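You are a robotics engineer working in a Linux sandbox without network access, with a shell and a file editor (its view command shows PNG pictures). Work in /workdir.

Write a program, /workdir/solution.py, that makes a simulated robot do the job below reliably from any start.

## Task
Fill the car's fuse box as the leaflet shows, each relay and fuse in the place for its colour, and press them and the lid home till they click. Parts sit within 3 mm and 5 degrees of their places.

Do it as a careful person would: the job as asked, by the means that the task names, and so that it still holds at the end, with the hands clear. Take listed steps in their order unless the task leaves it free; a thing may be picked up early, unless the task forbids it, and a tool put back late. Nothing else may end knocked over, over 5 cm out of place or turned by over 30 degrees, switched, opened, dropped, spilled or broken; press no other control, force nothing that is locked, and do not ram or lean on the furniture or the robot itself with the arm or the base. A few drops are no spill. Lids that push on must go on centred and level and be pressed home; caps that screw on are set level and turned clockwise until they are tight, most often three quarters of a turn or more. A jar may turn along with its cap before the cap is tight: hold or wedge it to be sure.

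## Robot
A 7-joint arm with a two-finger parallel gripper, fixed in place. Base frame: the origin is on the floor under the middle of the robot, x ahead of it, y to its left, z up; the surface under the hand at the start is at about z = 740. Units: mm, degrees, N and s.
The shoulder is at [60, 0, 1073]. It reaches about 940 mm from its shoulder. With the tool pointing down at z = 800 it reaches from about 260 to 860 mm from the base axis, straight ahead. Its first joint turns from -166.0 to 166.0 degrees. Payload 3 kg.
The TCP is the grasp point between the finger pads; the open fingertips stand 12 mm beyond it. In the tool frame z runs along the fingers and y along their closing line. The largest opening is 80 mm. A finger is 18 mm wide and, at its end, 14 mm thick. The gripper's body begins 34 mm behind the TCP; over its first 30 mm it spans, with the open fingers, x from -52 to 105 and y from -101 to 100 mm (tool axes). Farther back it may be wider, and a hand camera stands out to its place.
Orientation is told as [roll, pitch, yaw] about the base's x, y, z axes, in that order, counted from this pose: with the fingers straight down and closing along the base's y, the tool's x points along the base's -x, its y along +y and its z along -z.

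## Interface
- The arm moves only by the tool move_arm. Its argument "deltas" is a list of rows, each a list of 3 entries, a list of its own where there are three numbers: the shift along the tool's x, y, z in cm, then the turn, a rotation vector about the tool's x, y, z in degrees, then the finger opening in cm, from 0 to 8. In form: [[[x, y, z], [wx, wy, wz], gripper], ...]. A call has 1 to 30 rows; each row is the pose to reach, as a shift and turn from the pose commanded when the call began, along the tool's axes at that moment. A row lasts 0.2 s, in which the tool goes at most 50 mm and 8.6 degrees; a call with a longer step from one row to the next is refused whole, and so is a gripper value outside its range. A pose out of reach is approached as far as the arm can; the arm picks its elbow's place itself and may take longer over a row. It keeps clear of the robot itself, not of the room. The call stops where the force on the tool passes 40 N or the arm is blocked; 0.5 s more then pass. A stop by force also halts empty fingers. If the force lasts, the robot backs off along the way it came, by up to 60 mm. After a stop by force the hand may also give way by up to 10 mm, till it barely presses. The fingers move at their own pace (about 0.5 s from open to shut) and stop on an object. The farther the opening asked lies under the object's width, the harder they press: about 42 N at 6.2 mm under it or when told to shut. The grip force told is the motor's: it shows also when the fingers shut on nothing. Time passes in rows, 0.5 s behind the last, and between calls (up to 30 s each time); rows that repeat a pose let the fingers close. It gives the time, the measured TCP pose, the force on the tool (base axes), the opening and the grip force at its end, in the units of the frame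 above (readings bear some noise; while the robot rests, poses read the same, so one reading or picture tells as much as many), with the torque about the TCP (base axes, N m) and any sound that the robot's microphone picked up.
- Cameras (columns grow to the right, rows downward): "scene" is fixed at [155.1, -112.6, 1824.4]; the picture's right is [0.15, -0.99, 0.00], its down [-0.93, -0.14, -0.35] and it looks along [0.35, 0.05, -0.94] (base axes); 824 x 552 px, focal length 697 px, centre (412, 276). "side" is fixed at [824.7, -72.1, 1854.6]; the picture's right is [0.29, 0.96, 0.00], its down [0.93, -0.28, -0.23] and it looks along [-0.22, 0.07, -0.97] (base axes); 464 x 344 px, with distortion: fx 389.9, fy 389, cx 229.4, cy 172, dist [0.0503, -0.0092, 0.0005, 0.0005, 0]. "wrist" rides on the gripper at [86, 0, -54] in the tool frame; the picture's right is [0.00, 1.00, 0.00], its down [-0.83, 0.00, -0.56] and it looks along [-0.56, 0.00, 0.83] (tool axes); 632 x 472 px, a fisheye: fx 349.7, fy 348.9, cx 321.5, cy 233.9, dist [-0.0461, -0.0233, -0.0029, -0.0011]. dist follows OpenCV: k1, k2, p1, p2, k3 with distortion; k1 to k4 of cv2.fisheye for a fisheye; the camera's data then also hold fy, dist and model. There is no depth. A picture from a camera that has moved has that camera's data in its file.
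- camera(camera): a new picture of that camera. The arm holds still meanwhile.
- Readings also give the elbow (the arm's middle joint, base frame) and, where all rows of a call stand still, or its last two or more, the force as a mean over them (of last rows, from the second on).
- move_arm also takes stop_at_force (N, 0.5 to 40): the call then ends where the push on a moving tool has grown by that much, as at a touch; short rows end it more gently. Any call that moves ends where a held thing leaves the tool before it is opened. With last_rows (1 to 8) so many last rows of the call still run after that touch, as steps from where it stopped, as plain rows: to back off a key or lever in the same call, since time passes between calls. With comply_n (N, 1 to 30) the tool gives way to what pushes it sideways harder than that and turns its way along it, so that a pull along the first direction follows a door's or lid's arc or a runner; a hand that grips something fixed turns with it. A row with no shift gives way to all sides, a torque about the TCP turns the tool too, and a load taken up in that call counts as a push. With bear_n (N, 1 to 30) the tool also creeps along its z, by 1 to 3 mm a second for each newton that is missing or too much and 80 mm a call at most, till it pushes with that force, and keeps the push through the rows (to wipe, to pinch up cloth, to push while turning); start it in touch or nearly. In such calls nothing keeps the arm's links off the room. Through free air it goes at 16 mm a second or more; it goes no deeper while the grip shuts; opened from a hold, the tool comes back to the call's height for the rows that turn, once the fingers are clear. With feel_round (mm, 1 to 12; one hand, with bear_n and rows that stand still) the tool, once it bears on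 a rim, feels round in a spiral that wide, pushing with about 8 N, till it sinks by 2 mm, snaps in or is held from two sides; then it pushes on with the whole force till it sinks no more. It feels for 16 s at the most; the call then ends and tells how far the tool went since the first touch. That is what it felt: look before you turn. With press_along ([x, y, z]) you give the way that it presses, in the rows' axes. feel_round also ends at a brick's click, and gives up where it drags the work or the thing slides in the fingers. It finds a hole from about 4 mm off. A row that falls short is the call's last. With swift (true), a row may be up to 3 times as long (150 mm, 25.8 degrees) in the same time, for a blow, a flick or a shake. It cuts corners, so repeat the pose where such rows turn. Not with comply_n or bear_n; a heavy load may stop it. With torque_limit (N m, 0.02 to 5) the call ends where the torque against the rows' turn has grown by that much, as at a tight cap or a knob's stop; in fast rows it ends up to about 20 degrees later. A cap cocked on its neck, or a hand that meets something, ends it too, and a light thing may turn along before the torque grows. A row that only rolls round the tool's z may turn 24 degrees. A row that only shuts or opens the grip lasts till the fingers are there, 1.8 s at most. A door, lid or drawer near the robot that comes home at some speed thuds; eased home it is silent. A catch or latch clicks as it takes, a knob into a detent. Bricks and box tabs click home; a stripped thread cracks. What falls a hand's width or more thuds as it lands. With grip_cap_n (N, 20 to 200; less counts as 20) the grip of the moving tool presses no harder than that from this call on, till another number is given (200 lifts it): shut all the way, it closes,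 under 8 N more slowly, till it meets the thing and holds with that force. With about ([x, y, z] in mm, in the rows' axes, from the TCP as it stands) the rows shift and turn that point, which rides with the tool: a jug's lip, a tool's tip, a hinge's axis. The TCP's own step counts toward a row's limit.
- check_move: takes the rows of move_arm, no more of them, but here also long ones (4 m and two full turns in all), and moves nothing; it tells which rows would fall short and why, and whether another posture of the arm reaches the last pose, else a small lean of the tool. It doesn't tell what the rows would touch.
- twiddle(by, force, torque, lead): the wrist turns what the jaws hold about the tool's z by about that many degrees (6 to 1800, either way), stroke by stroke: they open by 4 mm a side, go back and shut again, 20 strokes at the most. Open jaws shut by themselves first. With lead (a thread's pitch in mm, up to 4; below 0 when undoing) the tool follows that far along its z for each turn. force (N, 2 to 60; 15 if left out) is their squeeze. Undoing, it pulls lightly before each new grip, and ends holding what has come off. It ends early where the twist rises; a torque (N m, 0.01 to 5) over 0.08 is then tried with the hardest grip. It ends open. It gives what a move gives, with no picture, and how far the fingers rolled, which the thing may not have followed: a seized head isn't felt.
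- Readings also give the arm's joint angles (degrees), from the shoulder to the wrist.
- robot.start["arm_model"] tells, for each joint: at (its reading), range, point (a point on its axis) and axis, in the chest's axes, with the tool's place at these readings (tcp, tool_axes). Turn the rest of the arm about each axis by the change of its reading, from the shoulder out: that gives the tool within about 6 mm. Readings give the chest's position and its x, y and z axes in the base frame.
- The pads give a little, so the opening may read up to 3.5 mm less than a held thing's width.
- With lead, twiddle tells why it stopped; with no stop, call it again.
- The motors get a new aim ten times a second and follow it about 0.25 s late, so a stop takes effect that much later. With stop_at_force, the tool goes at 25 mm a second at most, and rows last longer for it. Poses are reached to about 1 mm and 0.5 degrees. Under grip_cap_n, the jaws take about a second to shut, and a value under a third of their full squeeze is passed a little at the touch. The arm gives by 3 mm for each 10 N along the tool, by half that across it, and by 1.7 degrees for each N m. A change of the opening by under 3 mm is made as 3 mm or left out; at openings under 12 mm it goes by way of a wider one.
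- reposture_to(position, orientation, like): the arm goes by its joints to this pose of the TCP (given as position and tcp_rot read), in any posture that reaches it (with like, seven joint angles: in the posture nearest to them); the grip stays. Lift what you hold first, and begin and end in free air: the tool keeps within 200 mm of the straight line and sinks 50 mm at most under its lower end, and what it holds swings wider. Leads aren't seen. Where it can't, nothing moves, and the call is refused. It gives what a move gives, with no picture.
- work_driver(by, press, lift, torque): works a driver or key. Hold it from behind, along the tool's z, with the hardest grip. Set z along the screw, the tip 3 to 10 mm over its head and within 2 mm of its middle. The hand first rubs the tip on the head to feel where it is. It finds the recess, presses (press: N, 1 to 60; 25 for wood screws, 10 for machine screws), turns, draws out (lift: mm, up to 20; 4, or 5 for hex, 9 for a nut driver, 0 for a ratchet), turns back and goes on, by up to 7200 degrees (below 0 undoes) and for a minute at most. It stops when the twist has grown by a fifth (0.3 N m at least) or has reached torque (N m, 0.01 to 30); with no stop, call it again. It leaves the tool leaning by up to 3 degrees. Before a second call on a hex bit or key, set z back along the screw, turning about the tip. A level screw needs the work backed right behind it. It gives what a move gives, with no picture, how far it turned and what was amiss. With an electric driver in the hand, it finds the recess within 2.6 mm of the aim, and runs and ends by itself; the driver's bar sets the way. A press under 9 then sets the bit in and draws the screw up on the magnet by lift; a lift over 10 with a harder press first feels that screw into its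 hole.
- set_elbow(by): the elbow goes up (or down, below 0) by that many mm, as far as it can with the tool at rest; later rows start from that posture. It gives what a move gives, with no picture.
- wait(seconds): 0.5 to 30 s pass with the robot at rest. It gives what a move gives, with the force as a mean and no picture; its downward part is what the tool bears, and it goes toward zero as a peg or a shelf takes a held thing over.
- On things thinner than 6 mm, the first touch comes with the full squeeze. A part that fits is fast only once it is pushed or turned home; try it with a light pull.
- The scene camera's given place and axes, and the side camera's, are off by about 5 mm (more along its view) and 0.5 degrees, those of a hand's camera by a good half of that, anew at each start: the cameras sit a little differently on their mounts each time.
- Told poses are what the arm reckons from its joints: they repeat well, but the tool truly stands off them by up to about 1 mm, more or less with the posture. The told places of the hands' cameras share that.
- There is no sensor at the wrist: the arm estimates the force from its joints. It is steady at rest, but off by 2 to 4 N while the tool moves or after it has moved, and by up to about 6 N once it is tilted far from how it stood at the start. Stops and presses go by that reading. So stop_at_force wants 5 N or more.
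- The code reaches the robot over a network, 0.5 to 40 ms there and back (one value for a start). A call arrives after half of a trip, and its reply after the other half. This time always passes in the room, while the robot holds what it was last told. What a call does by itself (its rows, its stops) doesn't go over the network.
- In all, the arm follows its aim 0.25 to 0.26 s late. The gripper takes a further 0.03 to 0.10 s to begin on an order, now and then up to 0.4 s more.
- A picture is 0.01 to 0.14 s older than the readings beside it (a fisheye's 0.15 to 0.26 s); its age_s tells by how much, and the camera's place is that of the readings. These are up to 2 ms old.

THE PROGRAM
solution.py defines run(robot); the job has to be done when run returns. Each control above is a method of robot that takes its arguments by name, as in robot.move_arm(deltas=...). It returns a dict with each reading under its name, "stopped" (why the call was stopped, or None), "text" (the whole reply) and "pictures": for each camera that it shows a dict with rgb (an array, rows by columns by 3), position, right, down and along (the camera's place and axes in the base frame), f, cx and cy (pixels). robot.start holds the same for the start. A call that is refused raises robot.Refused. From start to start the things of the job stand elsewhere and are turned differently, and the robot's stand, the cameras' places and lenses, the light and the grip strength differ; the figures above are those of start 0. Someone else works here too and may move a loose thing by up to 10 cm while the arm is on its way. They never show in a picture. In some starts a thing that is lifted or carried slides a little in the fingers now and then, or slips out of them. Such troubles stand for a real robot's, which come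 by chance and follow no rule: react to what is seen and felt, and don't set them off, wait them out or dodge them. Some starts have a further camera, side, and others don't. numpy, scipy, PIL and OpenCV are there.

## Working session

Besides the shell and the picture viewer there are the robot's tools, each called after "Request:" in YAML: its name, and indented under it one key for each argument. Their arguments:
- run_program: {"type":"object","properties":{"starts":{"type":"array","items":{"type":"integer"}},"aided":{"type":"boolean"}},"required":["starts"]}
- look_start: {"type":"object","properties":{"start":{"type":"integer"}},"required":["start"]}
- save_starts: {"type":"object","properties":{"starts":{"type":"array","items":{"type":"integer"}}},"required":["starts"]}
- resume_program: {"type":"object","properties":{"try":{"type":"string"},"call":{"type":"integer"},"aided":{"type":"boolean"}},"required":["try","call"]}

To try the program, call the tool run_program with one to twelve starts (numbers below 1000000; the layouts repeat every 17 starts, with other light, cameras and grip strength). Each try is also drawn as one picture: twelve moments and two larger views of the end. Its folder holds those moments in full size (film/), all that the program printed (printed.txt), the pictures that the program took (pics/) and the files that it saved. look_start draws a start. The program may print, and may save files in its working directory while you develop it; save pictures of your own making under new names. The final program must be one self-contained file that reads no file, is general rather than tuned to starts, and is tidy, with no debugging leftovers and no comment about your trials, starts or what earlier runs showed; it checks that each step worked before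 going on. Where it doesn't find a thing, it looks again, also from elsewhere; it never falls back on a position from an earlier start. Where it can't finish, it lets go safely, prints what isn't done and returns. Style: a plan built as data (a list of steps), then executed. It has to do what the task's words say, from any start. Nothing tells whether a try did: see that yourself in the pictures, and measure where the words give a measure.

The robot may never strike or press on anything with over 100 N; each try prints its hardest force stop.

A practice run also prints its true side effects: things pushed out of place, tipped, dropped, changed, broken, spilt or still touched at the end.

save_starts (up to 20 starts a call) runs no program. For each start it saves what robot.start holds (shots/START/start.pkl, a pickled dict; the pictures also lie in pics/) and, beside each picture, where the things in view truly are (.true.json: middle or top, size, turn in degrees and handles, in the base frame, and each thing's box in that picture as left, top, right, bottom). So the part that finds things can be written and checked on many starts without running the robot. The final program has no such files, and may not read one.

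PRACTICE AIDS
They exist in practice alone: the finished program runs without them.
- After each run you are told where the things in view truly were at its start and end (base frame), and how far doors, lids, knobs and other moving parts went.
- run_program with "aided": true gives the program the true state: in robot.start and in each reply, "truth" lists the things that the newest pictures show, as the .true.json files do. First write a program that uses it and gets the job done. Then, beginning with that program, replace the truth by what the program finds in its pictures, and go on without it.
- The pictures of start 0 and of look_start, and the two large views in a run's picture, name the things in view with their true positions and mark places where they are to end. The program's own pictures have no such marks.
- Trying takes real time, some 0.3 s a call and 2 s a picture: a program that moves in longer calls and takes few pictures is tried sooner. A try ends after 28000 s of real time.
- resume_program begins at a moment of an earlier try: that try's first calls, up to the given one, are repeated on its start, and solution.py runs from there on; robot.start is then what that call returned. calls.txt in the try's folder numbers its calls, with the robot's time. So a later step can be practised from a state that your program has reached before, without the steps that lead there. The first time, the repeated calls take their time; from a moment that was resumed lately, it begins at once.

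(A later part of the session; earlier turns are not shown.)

```bash
cd /workdir; cat src/65_plans.py
```

```text
# ---------------------------------------------------------------- choosing grasps and places

@dataclass
class Grasp:
    """A hand pose with the openings before and after closing."""
    hand: Pose
    opening: float
    width: float
    cost: float
    force: float = 200.0


def shunned(hands, failures, radius=12.0):
    """A cost for hand poses like those that have failed before."""
    cost = np.zeros(len(hands.p))
    for failed in failures:
        alike = np.abs(dot(hands.R[..., 1], failed.R[:, 1])) * dot(hands.R[..., 2], failed.R[:, 2])
        cost += 1.5 * np.exp(-(1 - alike) / 0.03 - (norm(hands.p - failed.p) / radius) ** 2)
    return cost


def crowding(relief, hands, opening):
    """A cost for hands that come close to things; infinite where they would touch."""
    fingers, body = relief.fingers(hands, opening), relief.body(hands)
    gap = relief.gap(fingers, relief.tight)
    free = (gap > 0.3) & (relief.gap(body, relief.easy) > 1.8) & (relief.around.off_walls(body) > 15)
    cost = (0.1 * np.clip(1.8 - gap, 0, 2) + 0.6 * (relief.gap(fingers, relief.easy) < 0.3) + 0.08 * np.clip(6 - relief.gap(body, relief.wide), 0, 6)
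            + 0.06 * np.maximum(0, -relief.clutter_gap(fingers)) + 0.1 * np.maximum(0, 4 - relief.clutter_gap(body)))
    return np.where(free, cost, np.inf)


def pad_contact(hands, part_pose, axis, low, high):
    """The area over which the poorer of the two pads meets a block's faces across this axis."""
    local = part_pose.inverse() @ hands
    pads, closing = local.apply(PAD), local.R[:, None, :, 1]
    others = np.arange(3) != axis
    areas = []
    for face in (low[axis], high[axis]):
        hits = (pads + closing * ((face - pads[..., axis]) / closing[..., axis])[..., None])[..., others]
        areas.append(2.0 * np.all((hits > low[others]) & (hits < high[others]), axis=-1).sum(axis=1))
    return np.minimum(*areas)


def plan_head_grasp(part, relief, seats, failures=()):
    """A grasp from which the part can go straight into one of its seats (its two ways round)."""
    kind = part.kind
    flip, pitch, across, rise, gap = choices(flip=(0, 180), pitch=np.arange(-24, 25, 6), across=np.arange(-10, 11),
                                             rise=(2.5,), gap=(5, 3))
    R = hand_turn(flip, pitch)
    overhang = 12 * np.cos(np.radians(pitch)) + 9 * np.abs(np.sin(np.radians(pitch)))
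    depth = np.minimum(4.0, kind.seat + kind.half[2] - BOX_TOP - overhang - rise)
    grips = Pose(np.stack([across, 0 * across, kind.half[2] - depth], axis=1), R)
    hands = part.pose @ grips
    contact = pad_contact(hands, part.pose, 1, -kind.half, kind.half)
    seated = np.min([strain(seat @ grips) + 0.5 * ((seat @ grips).R[:, :, 0] @ seats[0].R[:, 0] < 0) for seat in seats],
                    axis=0)
    costs = (0.02 * np.abs(pitch) + 0.03 * np.abs(across) + 0.3 * (gap < 4) + 40 / np.maximum(contact, 1)
             + strain(hands) + seated + shunned(hands, failures) + np.where(contact < 45, np.inf, 0))
    width = 2 * kind.half[1]

    def judge(index):
        opening = width + 2 * gap[index]
        shut = relief.gap(relief.fingers(hands[index], width), relief.tight) > 0.3
        return (np.where(shut, crowding(relief, hands[index], opening), np.inf),
                lambda k, cost: Grasp(hands[index[k]], opening[k], width, cost))

    return cheapest(costs, judge)


def laying_cost(turns):
    """How hard it is to set parts down on a broad face or on the pins, given their turns in the tool frame."""
    def tilt(normals, pitch, either_side):
        cosines = normals @ hand_turn(0 * pitch, pitch)[:, 2].T
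        return np.degrees(np.arccos(np.clip((np.abs(cosines) if either_side else cosines).max(axis=-1), 0, 1)))

    return np.minimum(np.interp(tilt(turns[..., 0], np.arange(-30, 51, 5), True), [0, 10, 42, 50], [0, 0, 0.8, 2.5]),
                      np.interp(tilt(turns[..., 2], np.arange(-30, 76, 5), False), [0, 15, 25], [0.9, 1.5, 2.5]))


def plan_lift(part, relief, failures=()):
    """Any grasp from above that takes the part up."""
    kind, pose = part.kind, part.pose
    axis, side, skew, pitch, roll, along, gap = choices(
        axis=[k for k in range(3) if abs(pose.R[2, k]) < 0.75], side=(-1, 1), skew=np.arange(-40, 41, 10),
        pitch=(0, -10, 10, -20, 20, -30, 30, 42), roll=(0, -6, 6, -12, 12, -20, 20), along=(0, -4, 4, -8, 8), gap=(5, 2.5))
    axis = axis.astype(int)
    closing = pose.R.T[axis] * side[:, None]
    slope = np.degrees(np.arcsin(closing[:, 2]))
    R = hand_turn(heading(closing) - 90 + skew, pitch, roll)
    outline = pose.apply(kind.corners)
    spans = R[:, :, 1] @ (outline - pose.p).T
    width = spans.max(axis=1) - spans.min(axis=1)
    hands = Pose(pose.p + R[:, :, 1] * (spans.max(axis=1) - width / 2)[:, None] - 8 * R[:, :, 2]
                 + along[:, None] * np.cross(upward(R), R[:, :, 1]), R)
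    costs = (np.array([0.4, 0.0, (1.0 if kind is FUSE else 3.0) + 1.5 * part.slips])[axis] + 0.03 * np.abs(skew) + 0.012 * np.abs(pitch) + 0.01 * np.abs(roll)
             + 0.05 * np.abs(roll - slope) + np.where(axis == 2, 0.2, 0.05) * np.abs(along) + 0.4 * (gap < 4)
             + laying_cost(np.swapaxes(R, 1, 2) @ pose.R) + strain(hands) + shunned(hands, failures))

    def judge(index):
        trial, opening = hands[index], width[index] + 2 * gap[index]
        trial = trial.shifted(upward(trial.R) * ((outline[:, 2].min() + 12 - trial.p[:, 2]))[:, None])
        for _ in range(2):
            lack = np.max([0.8 - relief.gap(relief.fingers(trial, span), relief.tight) for span in (opening, width[index])]
                          + [2.2 - relief.gap(relief.body(trial), relief.easy)], axis=0)
            trial = trial.shifted(upward(trial.R) * (np.maximum(lack, 0) / upward(trial.R)[:, 2])[:, None])
        contact = np.zeros(len(index))
        for k in set(axis[index]):
            same = axis[index] == k
            contact[same] = pad_contact(trial[same], pose, k, -kind.half, kind.half)
            if k == 2:
                pins = pad_contact(trial[same], pose, k, kind.prongs[0] - [2.5, 0, 0], kind.prongs[1] + [2.5, 0, 0])
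                contact[same] = np.minimum(contact[same], np.where(pins > 60, 2 * pins, 0))
        extra = np.interp(contact, [30, 60, 120], [2.5, 0.9, 0]) + crowding(relief, trial, opening) + strain(trial)
        return (np.where(contact < 30, np.inf, extra),
                lambda k, cost: Grasp(trial[k], opening[k], width[index[k]], cost, 20.0 if axis[index[k]] == 2 else 200.0))

    return cheapest(costs, judge)


@dataclass
class Drag:
    """Shut fingers on top of a part, and the shift that draws it into the open."""
    hand: Pose
    shift: np.ndarray
    cost: float


def plan_drag(part, relief, failures=()):
    """A way to slide a part that the fingers cannot get round to where they can."""
    kind, pose = part.kind, part.pose
    bearing, length = choices(bearing=np.arange(0, 360, 10), length=(20, 35, 50, 70, 95))
    shifts = length[:, None] * level(bearing)
    outline = pose.apply(np.vstack([surface(low + np.minimum(2, (high - low) / 2), high - np.minimum(2, (high - low) / 2), 7)
                                    for low, high in part.blocks]))
    swept = outline + shifts[:, None, None] * np.linspace(0.1, 1, 10)[:, None, None]
    blocked = np.mean(relief.under(swept, relief.tight) > swept[..., 2] + 1, axis=-1).max(axis=-1)
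    smothered = np.mean(relief.around.height(swept[:, 3:]) > TABLE + 1, axis=(1, 2))
    ends = pose.p + shifts
    way_costs = (np.interp(relief.spacing(ends), [12, 25, 42], [3, 0.8, 0]) + 40 * blocked + 6 * smothered + 0.006 * length
                 + np.interp(reach(ends), [770, 860], [0, 1]) + np.where(relief.around.inside(ends) > 45, 0, np.inf))
    way, yaw, pitch, roll = choices(way=np.argsort(way_costs)[:24], yaw=np.arange(0, 360, 15),
                                    pitch=(0, -12, 12, -22, 22, -32, 32), roll=(0, -8, 8))
    way, R = way.astype(int), hand_turn(yaw, pitch, roll)
    tips = corners(*block((18, 28, 0), z=12)) @ np.swapaxes(R, 1, 2)
    weights = np.exp(-(tips[..., 2:] - tips[..., 2:].min(axis=1, keepdims=True)))
    top = pose.p + kind.half[np.argmax(np.abs(pose.R[2]))] / np.abs(pose.R[2]).max() * UP
    hands = Pose(top - (tips * weights).sum(axis=1) / weights.sum(axis=1), R)
    costs = (1.4 + way_costs[way] + 0.012 * np.abs(pitch) + 0.04 * np.abs(roll) + strain(hands)
             + strain(hands.shifted(shifts[way])) + shunned(hands, failures))

    def judge(index):
        extra = np.max([crowding(relief, hands[index].shifted(share * shifts[way[index]]), 0.0)
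                        for share in np.linspace(0, 1, 5)], axis=0)
        return extra, lambda k, cost: Drag(hands[index[k]], shifts[way[index[k]]], cost)

    return cheapest(costs, judge, batch=100, limit=3000)


@dataclass
class Pry:
    """A grasp with the fingertips on a stand, and the fingertip's edge and the turn that the hand rocks by."""
    hand: Pose
    opening: float
    fulcrum: np.ndarray
    rock: np.ndarray
    depth: float
    cost: float


def plan_pry(part, relief, things):
    """If the part is jammed, a way to lever it out while a fingertip holds the stand down."""
    if (depth := jam_depth(part, things)) is None:
        return None
    top = ground(part.pose.apply(corners(*part.kind.prongs)), things).max()
    width, plans = 2 * part.kind.half[1], []
    for flip, side in product((0, 180), (-90, 90)):
        hand = Pose(np.append(part.pose.p[:2], top + 12), hand_turn(part.pose.yaw + flip))
        way = level(part.pose.yaw + side)
        fulcrum, rock = hand.p - 12 * UP + (width / 2 + 14) * way, 26 * np.cross(UP, way)
        stroke = hand.rocked(fulcrum, np.outer((0, 0.5, 1), rock)).shifted(3 * UP)
        cost = np.max(crowding(relief, stroke, width + np.array([10, 0, 0])) + strain(stroke))
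        if abs(ground(fulcrum, things) - top) < 1 and np.isfinite(cost):
            plans.append(Pry(hand, width + 10, fulcrum, rock, depth, 4 + cost))
    return min(plans, key=lambda plan: plan.cost, default=None)


def plan_seating(kind, held, width, seats, relief):
    """Which of its two ways round the held part can be pushed home in, if any."""
    hands = stack(seats) @ held.inverse()
    steady = (abs(width + 0.8 - 2 * kind.half[1]) < 1.2 and abs(held.R[1, 1]) > 0.99 and held.R[2, 2] < -0.85)
    fingers, body = relief.fingers(hands, width + 5), relief.body(hands)
    free = (relief.gap(fingers, relief.tight) > -0.8) & (relief.gap(body, relief.easy) > 1) & (relief.clutter_gap(body) > 0)
    costs = np.where(free & steady, strain(hands) + 0.5 * (hands.R[:, :, 0] @ seats[0].R[:, 0] < 0), np.inf)
    return int(np.argmin(costs)) if np.isfinite(costs.min()) else None


def plan_lid_grasp(lid, relief, failures=()):
    """A grasp across the lid's handle."""
    flip, pitch, roll, along = choices(flip=(0, 180), pitch=(0, -8, 8, -16, 16, -24, 24, -32, 32),
                                       roll=(0, -5, 5, -10, 10), along=(0, -9, 9, -18, 18))
    R = hand_turn(flip, pitch, roll)
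    width, opening = 13.7, 30.0
    lowest = np.min(relief.fingers(Pose(np.zeros((len(R), 3)), R), opening)[..., 2], axis=1)
    hands = lid.pose @ Pose(np.stack([along, 0 * along, LID_HEIGHT + 2.5 - lowest], axis=1), R)
    costs = 0.03 * np.abs(pitch) + 0.2 * np.abs(roll) + 0.04 * np.abs(along) + strain(hands) + shunned(hands, failures)
    return cheapest(costs, lambda index: (crowding(relief, hands[index], opening),
                                          lambda k, cost: Grasp(hands[index[k]], opening, width, cost)))


def berths(kind):
    """Poses, in the lid's frame, of a part that lies on the lid with its head near an edge."""
    inset = 13 + kind.half[2]
    places = [(side * (95.5 - inset), y, 90 - 90 * side) for side in (1, -1) for y in (0, -30, 30)]
    places += [(x, side * (58.5 - inset), 90 * side) for side in (1, -1) for x in (-62, 62)]
    return stack([Pose(np.array([x, y, LID_HEIGHT + kind.half[0]]), turn("z", yaw) @ turn("y", 90))
                  for x, y, yaw in places])


def end_on(rests):
    """Nearly level hands that take lying parts by the head."""
    return Pose(rests.p + 10 * rests.R[..., 2] + 8 * UP, hand_turn(heading(rests.R[..., 2]), 78.0))


def berth_costs(rests, relief, failures=()):
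    """How hard it is to reach the heads of parts that lie like this."""
    hands = end_on(rests)
    costs = shunned(hands, failures, 25)
    for swing in (-10, 0, 10):
        swung = Pose(hands.p, turn("z", swing) @ hands.R)
        body = relief.body(swung)
        room = np.min([relief.gap(body, relief.easy), relief.clutter_gap(body), relief.around.off_walls(body) - 60], axis=0)
        costs = costs + np.minimum(strain(swung) + 3.0 * (room < 4), 3.0 if swing else np.inf) / (2 if swing else 1)
    return costs


def plan_lay(kind, held, width, rests, rest_costs, relief):
    """The hand pose that sets a held part down at one of the rests: on a broad face, on its pins or else on edge."""
    sides = np.vstack([turn("z", np.array([0, 180])), turn("y", -90) @ turn("z", np.array([90, 270])),
                       turn("z", np.array([90, 270]))])
    slants = (0, -8, 8, -16, 16, -25, 25, -40, 40)
    rest, side, tip, tilt = choices(rest=range(len(rest_costs)), side=range(6), tip=slants, tilt=slants)
    rest, side = rest.astype(int), side.astype(int)
    lying = Pose(rests.p[rest], rests.R[rest] @ turn("z", tip) @ turn("y", tilt) @ sides[side])
    hands = lying @ held.inverse()
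    floor = rests.p[rest, 2] - kind.half[0]
    lowest = np.min(lying.apply(kind.corners)[..., 2], axis=1)
    hands = hands.shifted((floor + 0.6 - lowest)[:, None] * UP)
    costs = (rest_costs[rest] + np.array([0.0, 1.5, 5.0])[side // 2] + 0.03 * np.abs(tip)
             + np.where(side // 2 == 1, 0.13, 0.04) * np.abs(tilt) + strain(hands)
             + np.where(hands.R[:, 2, 2] < -0.1, 0, np.inf))
    opening = width + 9

    def judge(index):
        trial = hands[index]
        drop = np.max([0.6 - relief.gap(relief.fingers(trial, opening), relief.easy),
                       2.5 - relief.gap(relief.body(trial), relief.easy), np.zeros(len(index))], axis=0)
        trial = trial.shifted(drop[:, None] * UP)
        return (np.where(drop < 10, 0.25 * drop + crowding(relief, trial, opening), np.inf),
                lambda k, cost: Grasp(trial[k], opening, width, cost))

    return cheapest(costs, judge)


def plan_free_spot(near, relief, opening, failures):
    """An upright hand with its fingertips just above a bare part of the table."""
    r, bearing = choices(r=np.arange(320, 641, 20), bearing=azimuth(near) + np.arange(-75, 76, 3))
    places = SHOULDER + r[:, None] * level(bearing)
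    places[:, 2] = TABLE + 14
    hands = Pose(places, hand_turn(bearing))
    bare = np.minimum(relief.spacing(places), relief.around.inside(places) - 40)
    costs = np.interp(bare, [20, 60, 110], [6, 1.5, 0]) + 0.002 * norm(places - near) + shunned(hands, failures, 60)
    return cheapest(costs + strain(hands),
                    lambda index: (crowding(relief, hands[index], opening), lambda k, cost: hands[index[k]]), batch=40)


def plan_station(box, parts, relief, held, failures=()):
    """The hand pose that sets the held lid down where it can serve as a rest for turning parts."""
    around = relief.around
    r, bearing, yaw = choices(r=np.arange(280, 661, 20), bearing=azimuth(box.pose.p) + np.arange(-75, 76, 3),
                              yaw=np.arange(0, 180, 15))
    places = SHOULDER + r[:, None] * level(bearing)
    places[:, 2] = TABLE
    lids = Pose(places, turn("z", yaw))
    outline = lids.apply(surface(*block((191, 117, 0)), 30))
    spacing = relief.spacing(outline).min(axis=1)
    margin = around.inside(outline).min(axis=1)
    costs = (np.interp(spacing, [12, 30, 60], [3, 1, 0]) + np.interp(margin, [8, 25, 45], [3, 0.7, 0])
             + 0.004 * np.abs(wrap(bearing - azimuth(box.pose.p))) + np.where((spacing < 12) | (margin < 8), np.inf, 0)
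             + np.interp(r, [300, 380], [1, 0]))
    hands = stack([lids @ Pose(np.zeros(3), turn("z", flip)) @ held.inverse() for flip in (0, 180)])
    strains = strain(hands)
    flips = np.argmin(strains, axis=0)
    hands = hands[flips, np.arange(len(flips))]
    costs += strains.min(axis=0) + shunned(hands, failures, 80)
    for part in parts:
        costs += np.interp(norm(outline - part.pose.p).min(axis=1), [30, 70, 125], [2, 0.5, 0])
    ends = berths(FUSE)[[0, 3]]

    def judge(index):
        extra = np.array([berth_costs(lids[index] @ ends[k], relief) for k in range(2)])
        return extra.min(axis=0) + 0.05 * np.minimum(extra.max(axis=0), 6), lambda k, cost: hands[index[k]]

    return cheapest(costs, judge, batch=60)


def plan_view(target, start, relief, opening, load, things, taken, height, failures):
    """A hand pose that shows the target well, from another side than the cameras that have taken it."""
    yaw, pitch, slant, rise = choices(yaw=azimuth(target) + np.arange(-105, 196, 20), pitch=(0, -15, 15),
                                      slant=(12, 25, 40), rise=(height, 1.3 * height, 1.7 * height))
    eyes = target + rise[:, None] * (UP - np.tan(np.radians(slant))[:, None] * level(yaw))
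    R = hand_turn(yaw, pitch)
    hands = Pose(eyes - R @ CAMERA_ON_HAND, R)
    costs = (0.02 * np.abs(slant + pitch - 28) + 0.01 * np.abs(pitch) + 0.015 * np.abs(slant - 25) + 1.5 * (rise / height - 1)
             + 0.003 * np.abs(wrap(yaw, azimuth(target) + 45) - wrap(hand_angles(start.R)[0], azimuth(start.p) + 45))
             + strain(hands) + shunned(hands, failures, 40) + np.where((slant + pitch > 3) & (slant + pitch < 45), 0, np.inf))
    for eye in taken:
        costs += 2.0 * np.exp(-(norm(unit(eyes - target) - unit(eye - target)) / 0.5) ** 2)

    def judge(index):
        hidden = [any(thing.hides(target[None], eye)[0] for thing in things) for eye in eyes[index]]
        return (np.where(relief.airy(hands[index], opening, load), 3.0 * np.array(hidden), np.inf),
                lambda k, cost: hands[index[k]])

    return cheapest(costs, judge, batch=40)


def plan_backdrop(hand, spot, relief, opening, load):
    """A pose near this one in which the hand's camera sees nothing but the table behind a spot of the tool frame."""
    x, y, yaw = choices(x=np.arange(-300, 301, 20), y=np.arange(-300, 301, 20), yaw=(0, -30, 30, -60, 60))
    hands = Pose(hand.p + np.stack([x, y, 0 * x], axis=1), turn("z", yaw) @ hand.R)
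    eyes, targets = hands.apply([CAMERA_ON_HAND]), hands.apply(spot + np.array([[0, 0, -14], [0, 0, 5], [0, 0, 27]]))
    behind = eyes + (targets - eyes) * (eyes[..., 2:] - TABLE) / np.maximum(eyes[..., 2:] - targets[..., 2:], 10)
    bare = np.minimum(relief.spacing(behind), relief.around.inside(behind)).min(axis=1)
    costs = 0.004 * np.hypot(x, y) + 0.006 * np.abs(yaw) + np.interp(bare, [0, 40, 65], [4, 0.6, 0]) + strain(hands)
    return cheapest(costs, lambda index: (np.where(relief.airy(hands[index], opening, load), 0, np.inf),
                                          lambda k, cost: hands[index[k]]), batch=40)
```

```bash
cd /workdir; cat src/30_camera.py src/40_fit.py src/45_things.py
```

```text
# ---------------------------------------------------------------- pictures

CAMERA_ON_HAND = np.array([86.0, 0.0, -54.0])


def hand_blocks(opening):
    """The fingers and the gripper's body as blocks in the tool frame."""
    fingers = [block((width, thickness, length), y=side * (opening / 2 + inset + thickness / 2), z=z)
               for side in (-1, 1)
               for width, thickness, length, inset, z in ((18, 14, 17, 0, -5), (20, 20, 13, 0, -18),
                                                          (21, 25, 16, 1.5, -34))]
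    return fingers + [block((64, 202, 70), z=-104)]


class View:
    """A picture with its camera model."""

    def __init__(self, picture, hand=None, opening=80.0):
        self.rgb = np.ascontiguousarray(picture["rgb"])
        self.told = Pose(np.array(picture["position"], float),
                         np.array([picture["right"], picture["down"], picture["along"]], float).T)
        self.camera = self.told
        self.focal = np.array([picture["f"], picture.get("fy", picture["f"])])
        self.centre = np.array([picture["cx"], picture["cy"]])
        self.fisheye = picture["dist"] if picture.get("model") == "fisheye" else None
        self.hand = hand
        self.opening = opening
        self.smooth = cv2.GaussianBlur(self.rgb.astype(np.float32), (0, 0), 0.7)
        self.clear = self._clear_pixels()

    def _clear_pixels(self):
        """Pixels that show the room rather than the hand or the rim of the lens."""
        height, width = self.rgb.shape[:2]
        clear = np.ones((height // 4, width // 4), np.uint8)
        if self.hand is not None:
            rays = self.ray(np.dstack(np.meshgrid(np.arange(width // 4), np.arange(height // 4))) * 4 + 1.5)
            clear[rays @ self.camera.R[:, 2] < 0.56] = 0
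            eye = self.hand.inverse().apply(self.camera.p)
            for low, high in hand_blocks(self.opening):
                clear[np.isfinite(entry(eye, rays @ self.hand.R, low - 3, high + 3))] = 0
        clear[[0, -1]] = clear[:, [0, -1]] = 0
        return cv2.resize(clear, (width, height), interpolation=cv2.INTER_NEAREST)

    def project(self, points, camera=None):
        camera = camera or self.camera
        q = (points - camera.p) @ camera.R
        radius = np.hypot(q[..., 0], q[..., 1]) + 1e-9
        if self.fisheye is None:
            scale = 1 / np.maximum(q[..., 2], 1e-3)
        else:
            angle = np.minimum(np.arctan2(radius, q[..., 2]), 1.35)
            k, square = self.fisheye, angle * angle
            scale = angle * (1 + square * (k[0] + square * (k[1] + square * (k[2] + square * k[3])))) / radius
        return q[..., :2] * scale[..., None] * self.focal + self.centre

    def ray(self, pixels):
        """Unit directions in the base frame that these pixels look along."""
        q = (np.asarray(pixels, float) - self.centre) / self.focal
        radius = norm(q) + 1e-9
        if self.fisheye is None:
            angle = np.arctan(radius)
        else:
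            angles = np.linspace(0, 1.35, 400)
            angle = np.interp(radius, angles * np.polyval(np.append(self.fisheye[::-1], 1), angles ** 2), angles)
        across = q * (np.sin(angle) / radius)[..., None]
        return np.concatenate([across, np.cos(angle)[..., None]], axis=-1) @ self.camera.R.T

    def shows(self, point):
        return sample(self.clear, self.project(point[None]))[0] > 0


def sample(image, pixels):
    """Values of an image at fractional pixels of any shape; zero outside it."""
    flat = pixels.reshape(-1, 2).astype(np.float32)
    width = min(len(flat), 4096)
    padded = np.resize(flat, (-(-len(flat) // width), width, 2))
    values = cv2.remap(image, padded, None, cv2.INTER_LINEAR)
    return values.reshape((-1,) + image.shape[2:])[:len(flat)].reshape(pixels.shape[:-1] + image.shape[2:])
# ---------------------------------------------------------------- fitting shapes to edges

RANDOM = np.random.default_rng(0)


class Shape:
    """A rigid thing as blocks and flat markings, with points along its edges."""

    def __init__(self, blocks, marks=(), step=4.0, opaque=None, holes=()):
        self.blocks = blocks
        self.holes = np.array(holes, float).reshape(-1, 3)
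        self.opaque = blocks if opaque is None else opaque
        edges = []
        for low, high in [*blocks, *marks]:
            flat = high[2] == low[2]
            for axis in range(2 if flat else 3):
                a, b = [k for k in range(3) if k != axis]
                for side_a, side_b in product((-1, 1), (1,) if flat else (-1, 1)):
                    length = high[axis] - low[axis]
                    count = int(round((length - 2) / step)) if length > 3.5 else 0
                    for along in (np.arange(count) + 0.5) / max(count, 1) * (length - 2) + 1:
                        point = np.empty(3)
                        point[axis] = low[axis] + along
                        point[a], point[b] = (high if side_a > 0 else low)[a], (high if side_b > 0 else low)[b]
                        faces = np.eye(3)[[a, b]] * [[side_a], [side_b]]
                        edges.append((point, np.eye(3)[axis], faces[[1, 1]] if flat else faces))
        self.points, self.tangents, self.faces = (np.array(column) for column in zip(*edges))
        self.radius = norm(self.points[:, :2]).max()

    def visible(self, eye):
        """Which edge points an eye at this place in the shape's own frame sees."""
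        rays = eye - self.points
        facing = np.einsum("nfk,nk->nf", self.faces, unit(rays))
        seen = facing.max(axis=1) > 0.05
        for low, high in self.opaque:
            seen &= ~np.isfinite(entry(self.points, rays, low + 0.2, high - 0.2))
        return seen


def find_edges(view, pixels, normals, span):
    """Offset along each normal to the best edge within span pixels, and how clear that edge is."""
    offsets = np.arange(-span - 1, span + 1.01, 0.5)
    sideways = normals[:, ::-1] * [1, -1]
    spots = (pixels[:, None, None] + offsets[:, None, None] * normals[:, None, None]
             + np.array([-1.5, 0, 1.5])[:, None] * sideways[:, None, None])
    profile = sample(view.smooth, spots).mean(axis=2)
    slope = norm(profile[:, 2:] - profile[:, :-2])
    contrast = slope / (norm(profile[:, 1:-1]) + 60)
    before, middle, after, offsets = slope[:, :-2], slope[:, 1:-1], slope[:, 2:], offsets[2:-2]
    clarity = (1 - np.exp(-contrast[:, 1:-1] / 0.04)) * ((middle >= before) & (middle > after))
    best = np.argmax(clarity * np.exp(-0.5 * (offsets / (0.7 * span)) ** 2), axis=1)
    pick = np.arange(len(pixels)), best
    shift = (after - before)[pick] / (4 * np.maximum((2 * middle - before - after)[pick], 1e-3))
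    return offsets[best] + np.clip(shift, -0.25, 0.25), clarity[pick]


@dataclass
class Match:
    """Edge points of a shape paired with the edges found for them in one picture."""
    view: View
    index: np.ndarray
    points: np.ndarray
    targets: np.ndarray
    normals: np.ndarray
    clarity: np.ndarray
    scale: np.ndarray

    def misses(self, pose, camera=None):
        return dot(self.view.project(pose.apply(self.points), camera) - self.targets, self.normals)


def match_edges(shape, pose, view, span, obstacles=()):
    """Pair the visible edge points with edges of the picture up to span millimetres away."""
    index = np.flatnonzero(shape.visible(pose.inverse().apply(view.camera.p)))
    points = pose.apply(shape.points[index])
    pixels = view.project(points)
    along = view.project(points + shape.tangents[index] @ pose.R.T) - pixels
    scale = view.focal[0] / norm(points - view.camera.p)
    keep = (sample(view.clear, pixels) > 0) & (norm(along) > 0.35 * scale) if len(index) else index
    for thing in obstacles:
        keep &= ~thing.hides(points, view.camera.p)
    if np.sum(keep) < 4:
        return None
    index, pixels, scale, normals = index[keep], pixels[keep], scale[keep], unit(along[keep][:, ::-1] * [1, -1])
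    offsets, clarity = find_edges(view, pixels, normals, np.ceil(max(2.0, span * np.median(scale))))
    return Match(view, index, shape.points[index], pixels + offsets[:, None] * normals, normals, clarity, scale)


def nudged(pose, change):
    return Pose(pose.p + change[:3], spin(change[3:6]) @ pose.R)


def solve(misses, weights, freedom, softness, rounds=4):
    """Robust least squares for a change whose entries are expected to be of the size of freedom."""
    free = np.flatnonzero(freedom)
    change, base = np.zeros(len(freedom)), misses(np.zeros(len(freedom)))
    jacobian = np.stack([(misses(0.05 * np.eye(len(freedom))[k]) - base) / 0.05 for k in free], axis=1)
    for _ in range(rounds):
        rest = base + jacobian @ change[free]
        weighted = jacobian.T * (weights / (1 + (rest / softness) ** 2) ** 2)
        change[free] = -np.linalg.solve(weighted @ jacobian + np.diag(freedom[free] ** -2.0), weighted @ base)
    return change


ON_TABLE = np.array([3.0, 3.0, 0, 0, 0, 2.0])
ANYHOW = np.array([2.0, 2.0, 2.0, 5.0, 5.0, 5.0])


def fit_shape(shape, pose, views, freedom, spans=(5, 3, 2, 1.2), obstacles=()):
    """Refine a pose on the edges in some views; also gives the share of edges that were found."""
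    quality = 0.0
    for span in spans:
        matches = [m for m in (match_edges(shape, pose, view, span, obstacles) for view in views) if m]
        if not matches:
            return pose, 0.0
        clarity = np.concatenate([m.clarity for m in matches])
        softness = np.concatenate([np.maximum(0.9, 0.7 * span * m.scale) for m in matches])
        pose = nudged(pose, solve(lambda c: np.concatenate([m.misses(nudged(pose, c)) for m in matches]),
                                  clarity, freedom, softness))
        rest = np.concatenate([m.misses(pose) / np.maximum(0.7, 0.5 * m.scale) for m in matches])
        quality = np.sum(clarity * np.exp(-0.5 * rest ** 2)) / (len(rest) + 10)
    return pose, quality


def climb(score, poses, rounds, spread, swing, tries=12):
    """Improve each pose by ever smaller random steps, of swing degrees to the millimetre; the best comes first."""
    count = len(poses.p)
    for size in spread * 0.8 ** np.arange(rounds):
        steps = RANDOM.normal(size=(count, tries, 6)) * size * RANDOM.choice([0.4, 1.0], (count, tries, 1))
        steps[:, 0] = 0
        trials = Pose((poses.p[:, None] + steps[..., :3]).reshape(-1, 3),
                      spin(swing * steps[..., 3:].reshape(-1, 3)) @ np.repeat(poses.R, tries, axis=0))
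        scores = score(trials).reshape(count, tries)
        poses = trials[np.arange(count) * tries + scores.argmax(axis=1)]
    return poses[np.argsort(-scores.max(axis=1))]


def fit_mount(things, views, mount, spans=(7, 5, 3.5, 2.5, 1.8, 1.2)):
    """How the hand camera sits off its told place, from things that stand on the table."""
    freedom = np.concatenate([[1, 1, 1, 0.2, 0.2, 0.2]] + [ON_TABLE] * len(things))
    for span in spans:
        matches = [(k, m) for k, thing in enumerate(things) for view in views
                   if (m := match_edges(thing.shape, thing.pose, view, span))]

        def misses(change):
            trial = nudged(mount, change)
            poses = [nudged(thing.pose, change[6 * k + 6:]) for k, thing in enumerate(things)]
            return np.concatenate([m.misses(poses[k], m.view.told @ trial) for k, m in matches])

        best = solve(misses, np.concatenate([m.clarity for _, m in matches]), freedom,
                     np.concatenate([np.maximum(0.9, 0.7 * span * m.scale) for _, m in matches]))
        mount = nudged(mount, best)
        for k, thing in enumerate(things):
            thing.pose = nudged(thing.pose, best[6 * k + 6:])
        for view in views:
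            view.camera = view.told @ mount
    return mount
# ---------------------------------------------------------------- the things of the job

BOX_TOP = TABLE + 50
RELAY_POCKETS = [(34.0 * k, 32.0) for k in np.arange(5) - 2]
FUSE_POCKETS = [(21.0 * k, -24.0) for k in np.arange(8) - 3.5]
RELAY_SLOTS = [(50.0 * k, -75.0) for k in range(-2, 3)]
FUSE_SLOTS = list(product((-60.0, -20.0, 20.0, 60.0), (-30.0, 30.0)))

BOX = Shape([block((185, 110, 20), z=30), block((197, 122, 13), z=17), block((250, 165, 17)),
             block((241, 28, 4), z=17)],
            [block((21.6, 29.6, 0), x, y, 50) for x, y in RELAY_POCKETS]
            + [block((10.5, 30.5, 0), x, y, 50) for x, y in FUSE_POCKETS], step=5,
            holes=[(x, y, 34) for x, y in RELAY_POCKETS] + [(x, y, 32.3) for x, y in FUSE_POCKETS])
FUSE_STAND = Shape([block((170, 120, 15), z=8), block((180, 130, 8))], step=5,
                   holes=[(x, y, 10.3) for x, y in FUSE_SLOTS])
RELAY_STAND = Shape([block((236, 44, 13), y=-75, z=8), block((245, 210, 8))],
                    [block((10.8, 22.4, 0), x, y, 21) for x, y in RELAY_SLOTS], step=5,
                    holes=[(x, y, 10) for x, y in RELAY_SLOTS])
LID_HEIGHT = 47.5
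HANDLE = block((59.5, 13.7, 17), z=LID_HEIGHT)
LID = Shape([HANDLE, block((191, 117, LID_HEIGHT))], opaque=[HANDLE])
FIXTURES = [("box", BOX, 0.3), ("fuse stand", FUSE_STAND, 0.35), ("relay stand", RELAY_STAND, 0.27)]


class Item:
    """Anything with a shape and a pose."""

    def hides(self, points, eye):
        back = self.pose.inverse()
        points, hidden = back.apply(points), False
        for low, high in self.shape.opaque:
            hidden |= entry(points, back.apply(eye) - points, low + 0.7, high - 0.7) < 1
        return hidden


@dataclass(eq=False)
class Thing(Item):
    name: str
    shape: Shape
    pose: Pose

    @property
    def blocks(self):
        return self.shape.blocks


class Kind:
    """A fuse or a relay. Its frame lies in the body's middle: x across, y along, z toward the head."""

    def __init__(self, name, body, pins, pin_size, seat):
        self.name = name
        self.half = np.array(body) / 2
        self.tip = self.half[2] + pin_size[2]
        self.seat = seat + self.tip
        pin_blocks = [block(pin_size, x, y, -self.tip) for x, y in pins]
        self.look = self.half - [0.35, 0.18, 0.18]
        self.shape = Shape([(-self.look, self.look)] + pin_blocks, step=2.2, opaque=[(-self.look, self.look)])
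        self.body = Shape([(-self.half, self.half)])
        self.prongs = np.min([low for low, _ in pin_blocks], 0), np.max([high for _, high in pin_blocks], 0)
        self.corners = np.vstack([corners(-self.half, self.half), corners(*self.prongs)])
        self.pins = [((x, y + side * pin_size[1] / 2, -self.half[2] - pin_size[2] * share), 2, pin_size[2] / 3)
                     for x, y in pins for side in (-1, 1) for share in (0.25, 0.5, 0.75)]
        self.pins += [((x, y, -self.tip), 1, pin_size[1]) for x, y in pins]


FUSE = Kind("fuse", (8.9, 29, 21.7), [(0, -8.2), (0, 8.2)], (0.4, 8.2, 12.7), seat=772.3)
RELAY = Kind("relay", (20, 28, 26), list(product((-3.8, 3.8), (-7.9, 7.9))), (0.4, 5, 11), seat=774)


@dataclass(eq=False)
class Part(Item):
    kind: Kind
    colour: str
    pose: Pose = None
    score: float = 0.0
    drags: int = 0
    misses: int = 0
    slips: int = 0

    @property
    def name(self):
        return f"{self.colour} {self.kind.name}"

    @property
    def shape(self):
        return self.kind.shape

    @property
    def blocks(self):
        return [(-self.kind.half, self.kind.half), self.kind.prongs]


# Each colour as a stretch in the plane of log(red / green) and log(blue / green), both taken
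# relative to the table's wood, with the range of its log brightness.
COLOURS = {
    "blue": ((-0.27, 0.57), (-0.8, 0.9), 0.13, (-1.3, 1.0)),
    "green": ((-0.42, -0.03), (-1.05, -0.5), 0.16, (-1.8, 1.0)),
    "yellow": ((0.03, -0.55), (0.1, -1.7), 0.13, (-1.5, 1.0)),
    "orange": ((0.4, -0.4), (0.58, -1.5), 0.11, (-1.0, 1.0)),
    "red": ((0.6, 0.1), (1.4, -0.05), 0.18, (-1.5, 1.0)),
    "white": ((-0.1, 0.24), (-0.02, 0.16), 0.07, (0.0, 1.0)),
    "black": ((-0.12, 0.26), (0.1, -0.02), 0.1, (-3.0, -0.55)),
}


def tones(rgb, wood, span):
    """Chroma and log brightness of a picture, relative to the table's wood within span pixels."""
    logs = np.log(rgb / wood + 0.03).astype(np.float32)
    chroma, brightness = logs[..., [0, 2]] - logs[..., 1:2], logs.mean(axis=-1)
    wooden = np.exp(2 * np.minimum(brightness, 0.3) - 0.5 * dot(chroma, chroma) / 0.12 ** 2)
    light = cv2.blur(wooden * brightness, (span, span)) / (cv2.blur(wooden, (span, span)) + 0.01)
    return chroma, brightness - light


def likeness(tone, colour):
    """From 0 to 1: how much these tones look like the colour."""
    (chroma, brightness), (start, end, width, (darkest, brightest)) = tone, COLOURS[colour]
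    stretch, offset = np.subtract(end, start, dtype=np.float32), chroma - np.float32(start)
    rest = offset - np.clip(offset @ stretch / (stretch @ stretch), 0, 1)[..., None] * stretch
    excess = np.maximum(0, np.maximum(darkest - brightness, brightness - brightest))
    return np.exp(-0.5 * (dot(rest, rest) / width ** 2 + (excess / 0.15) ** 2))
```

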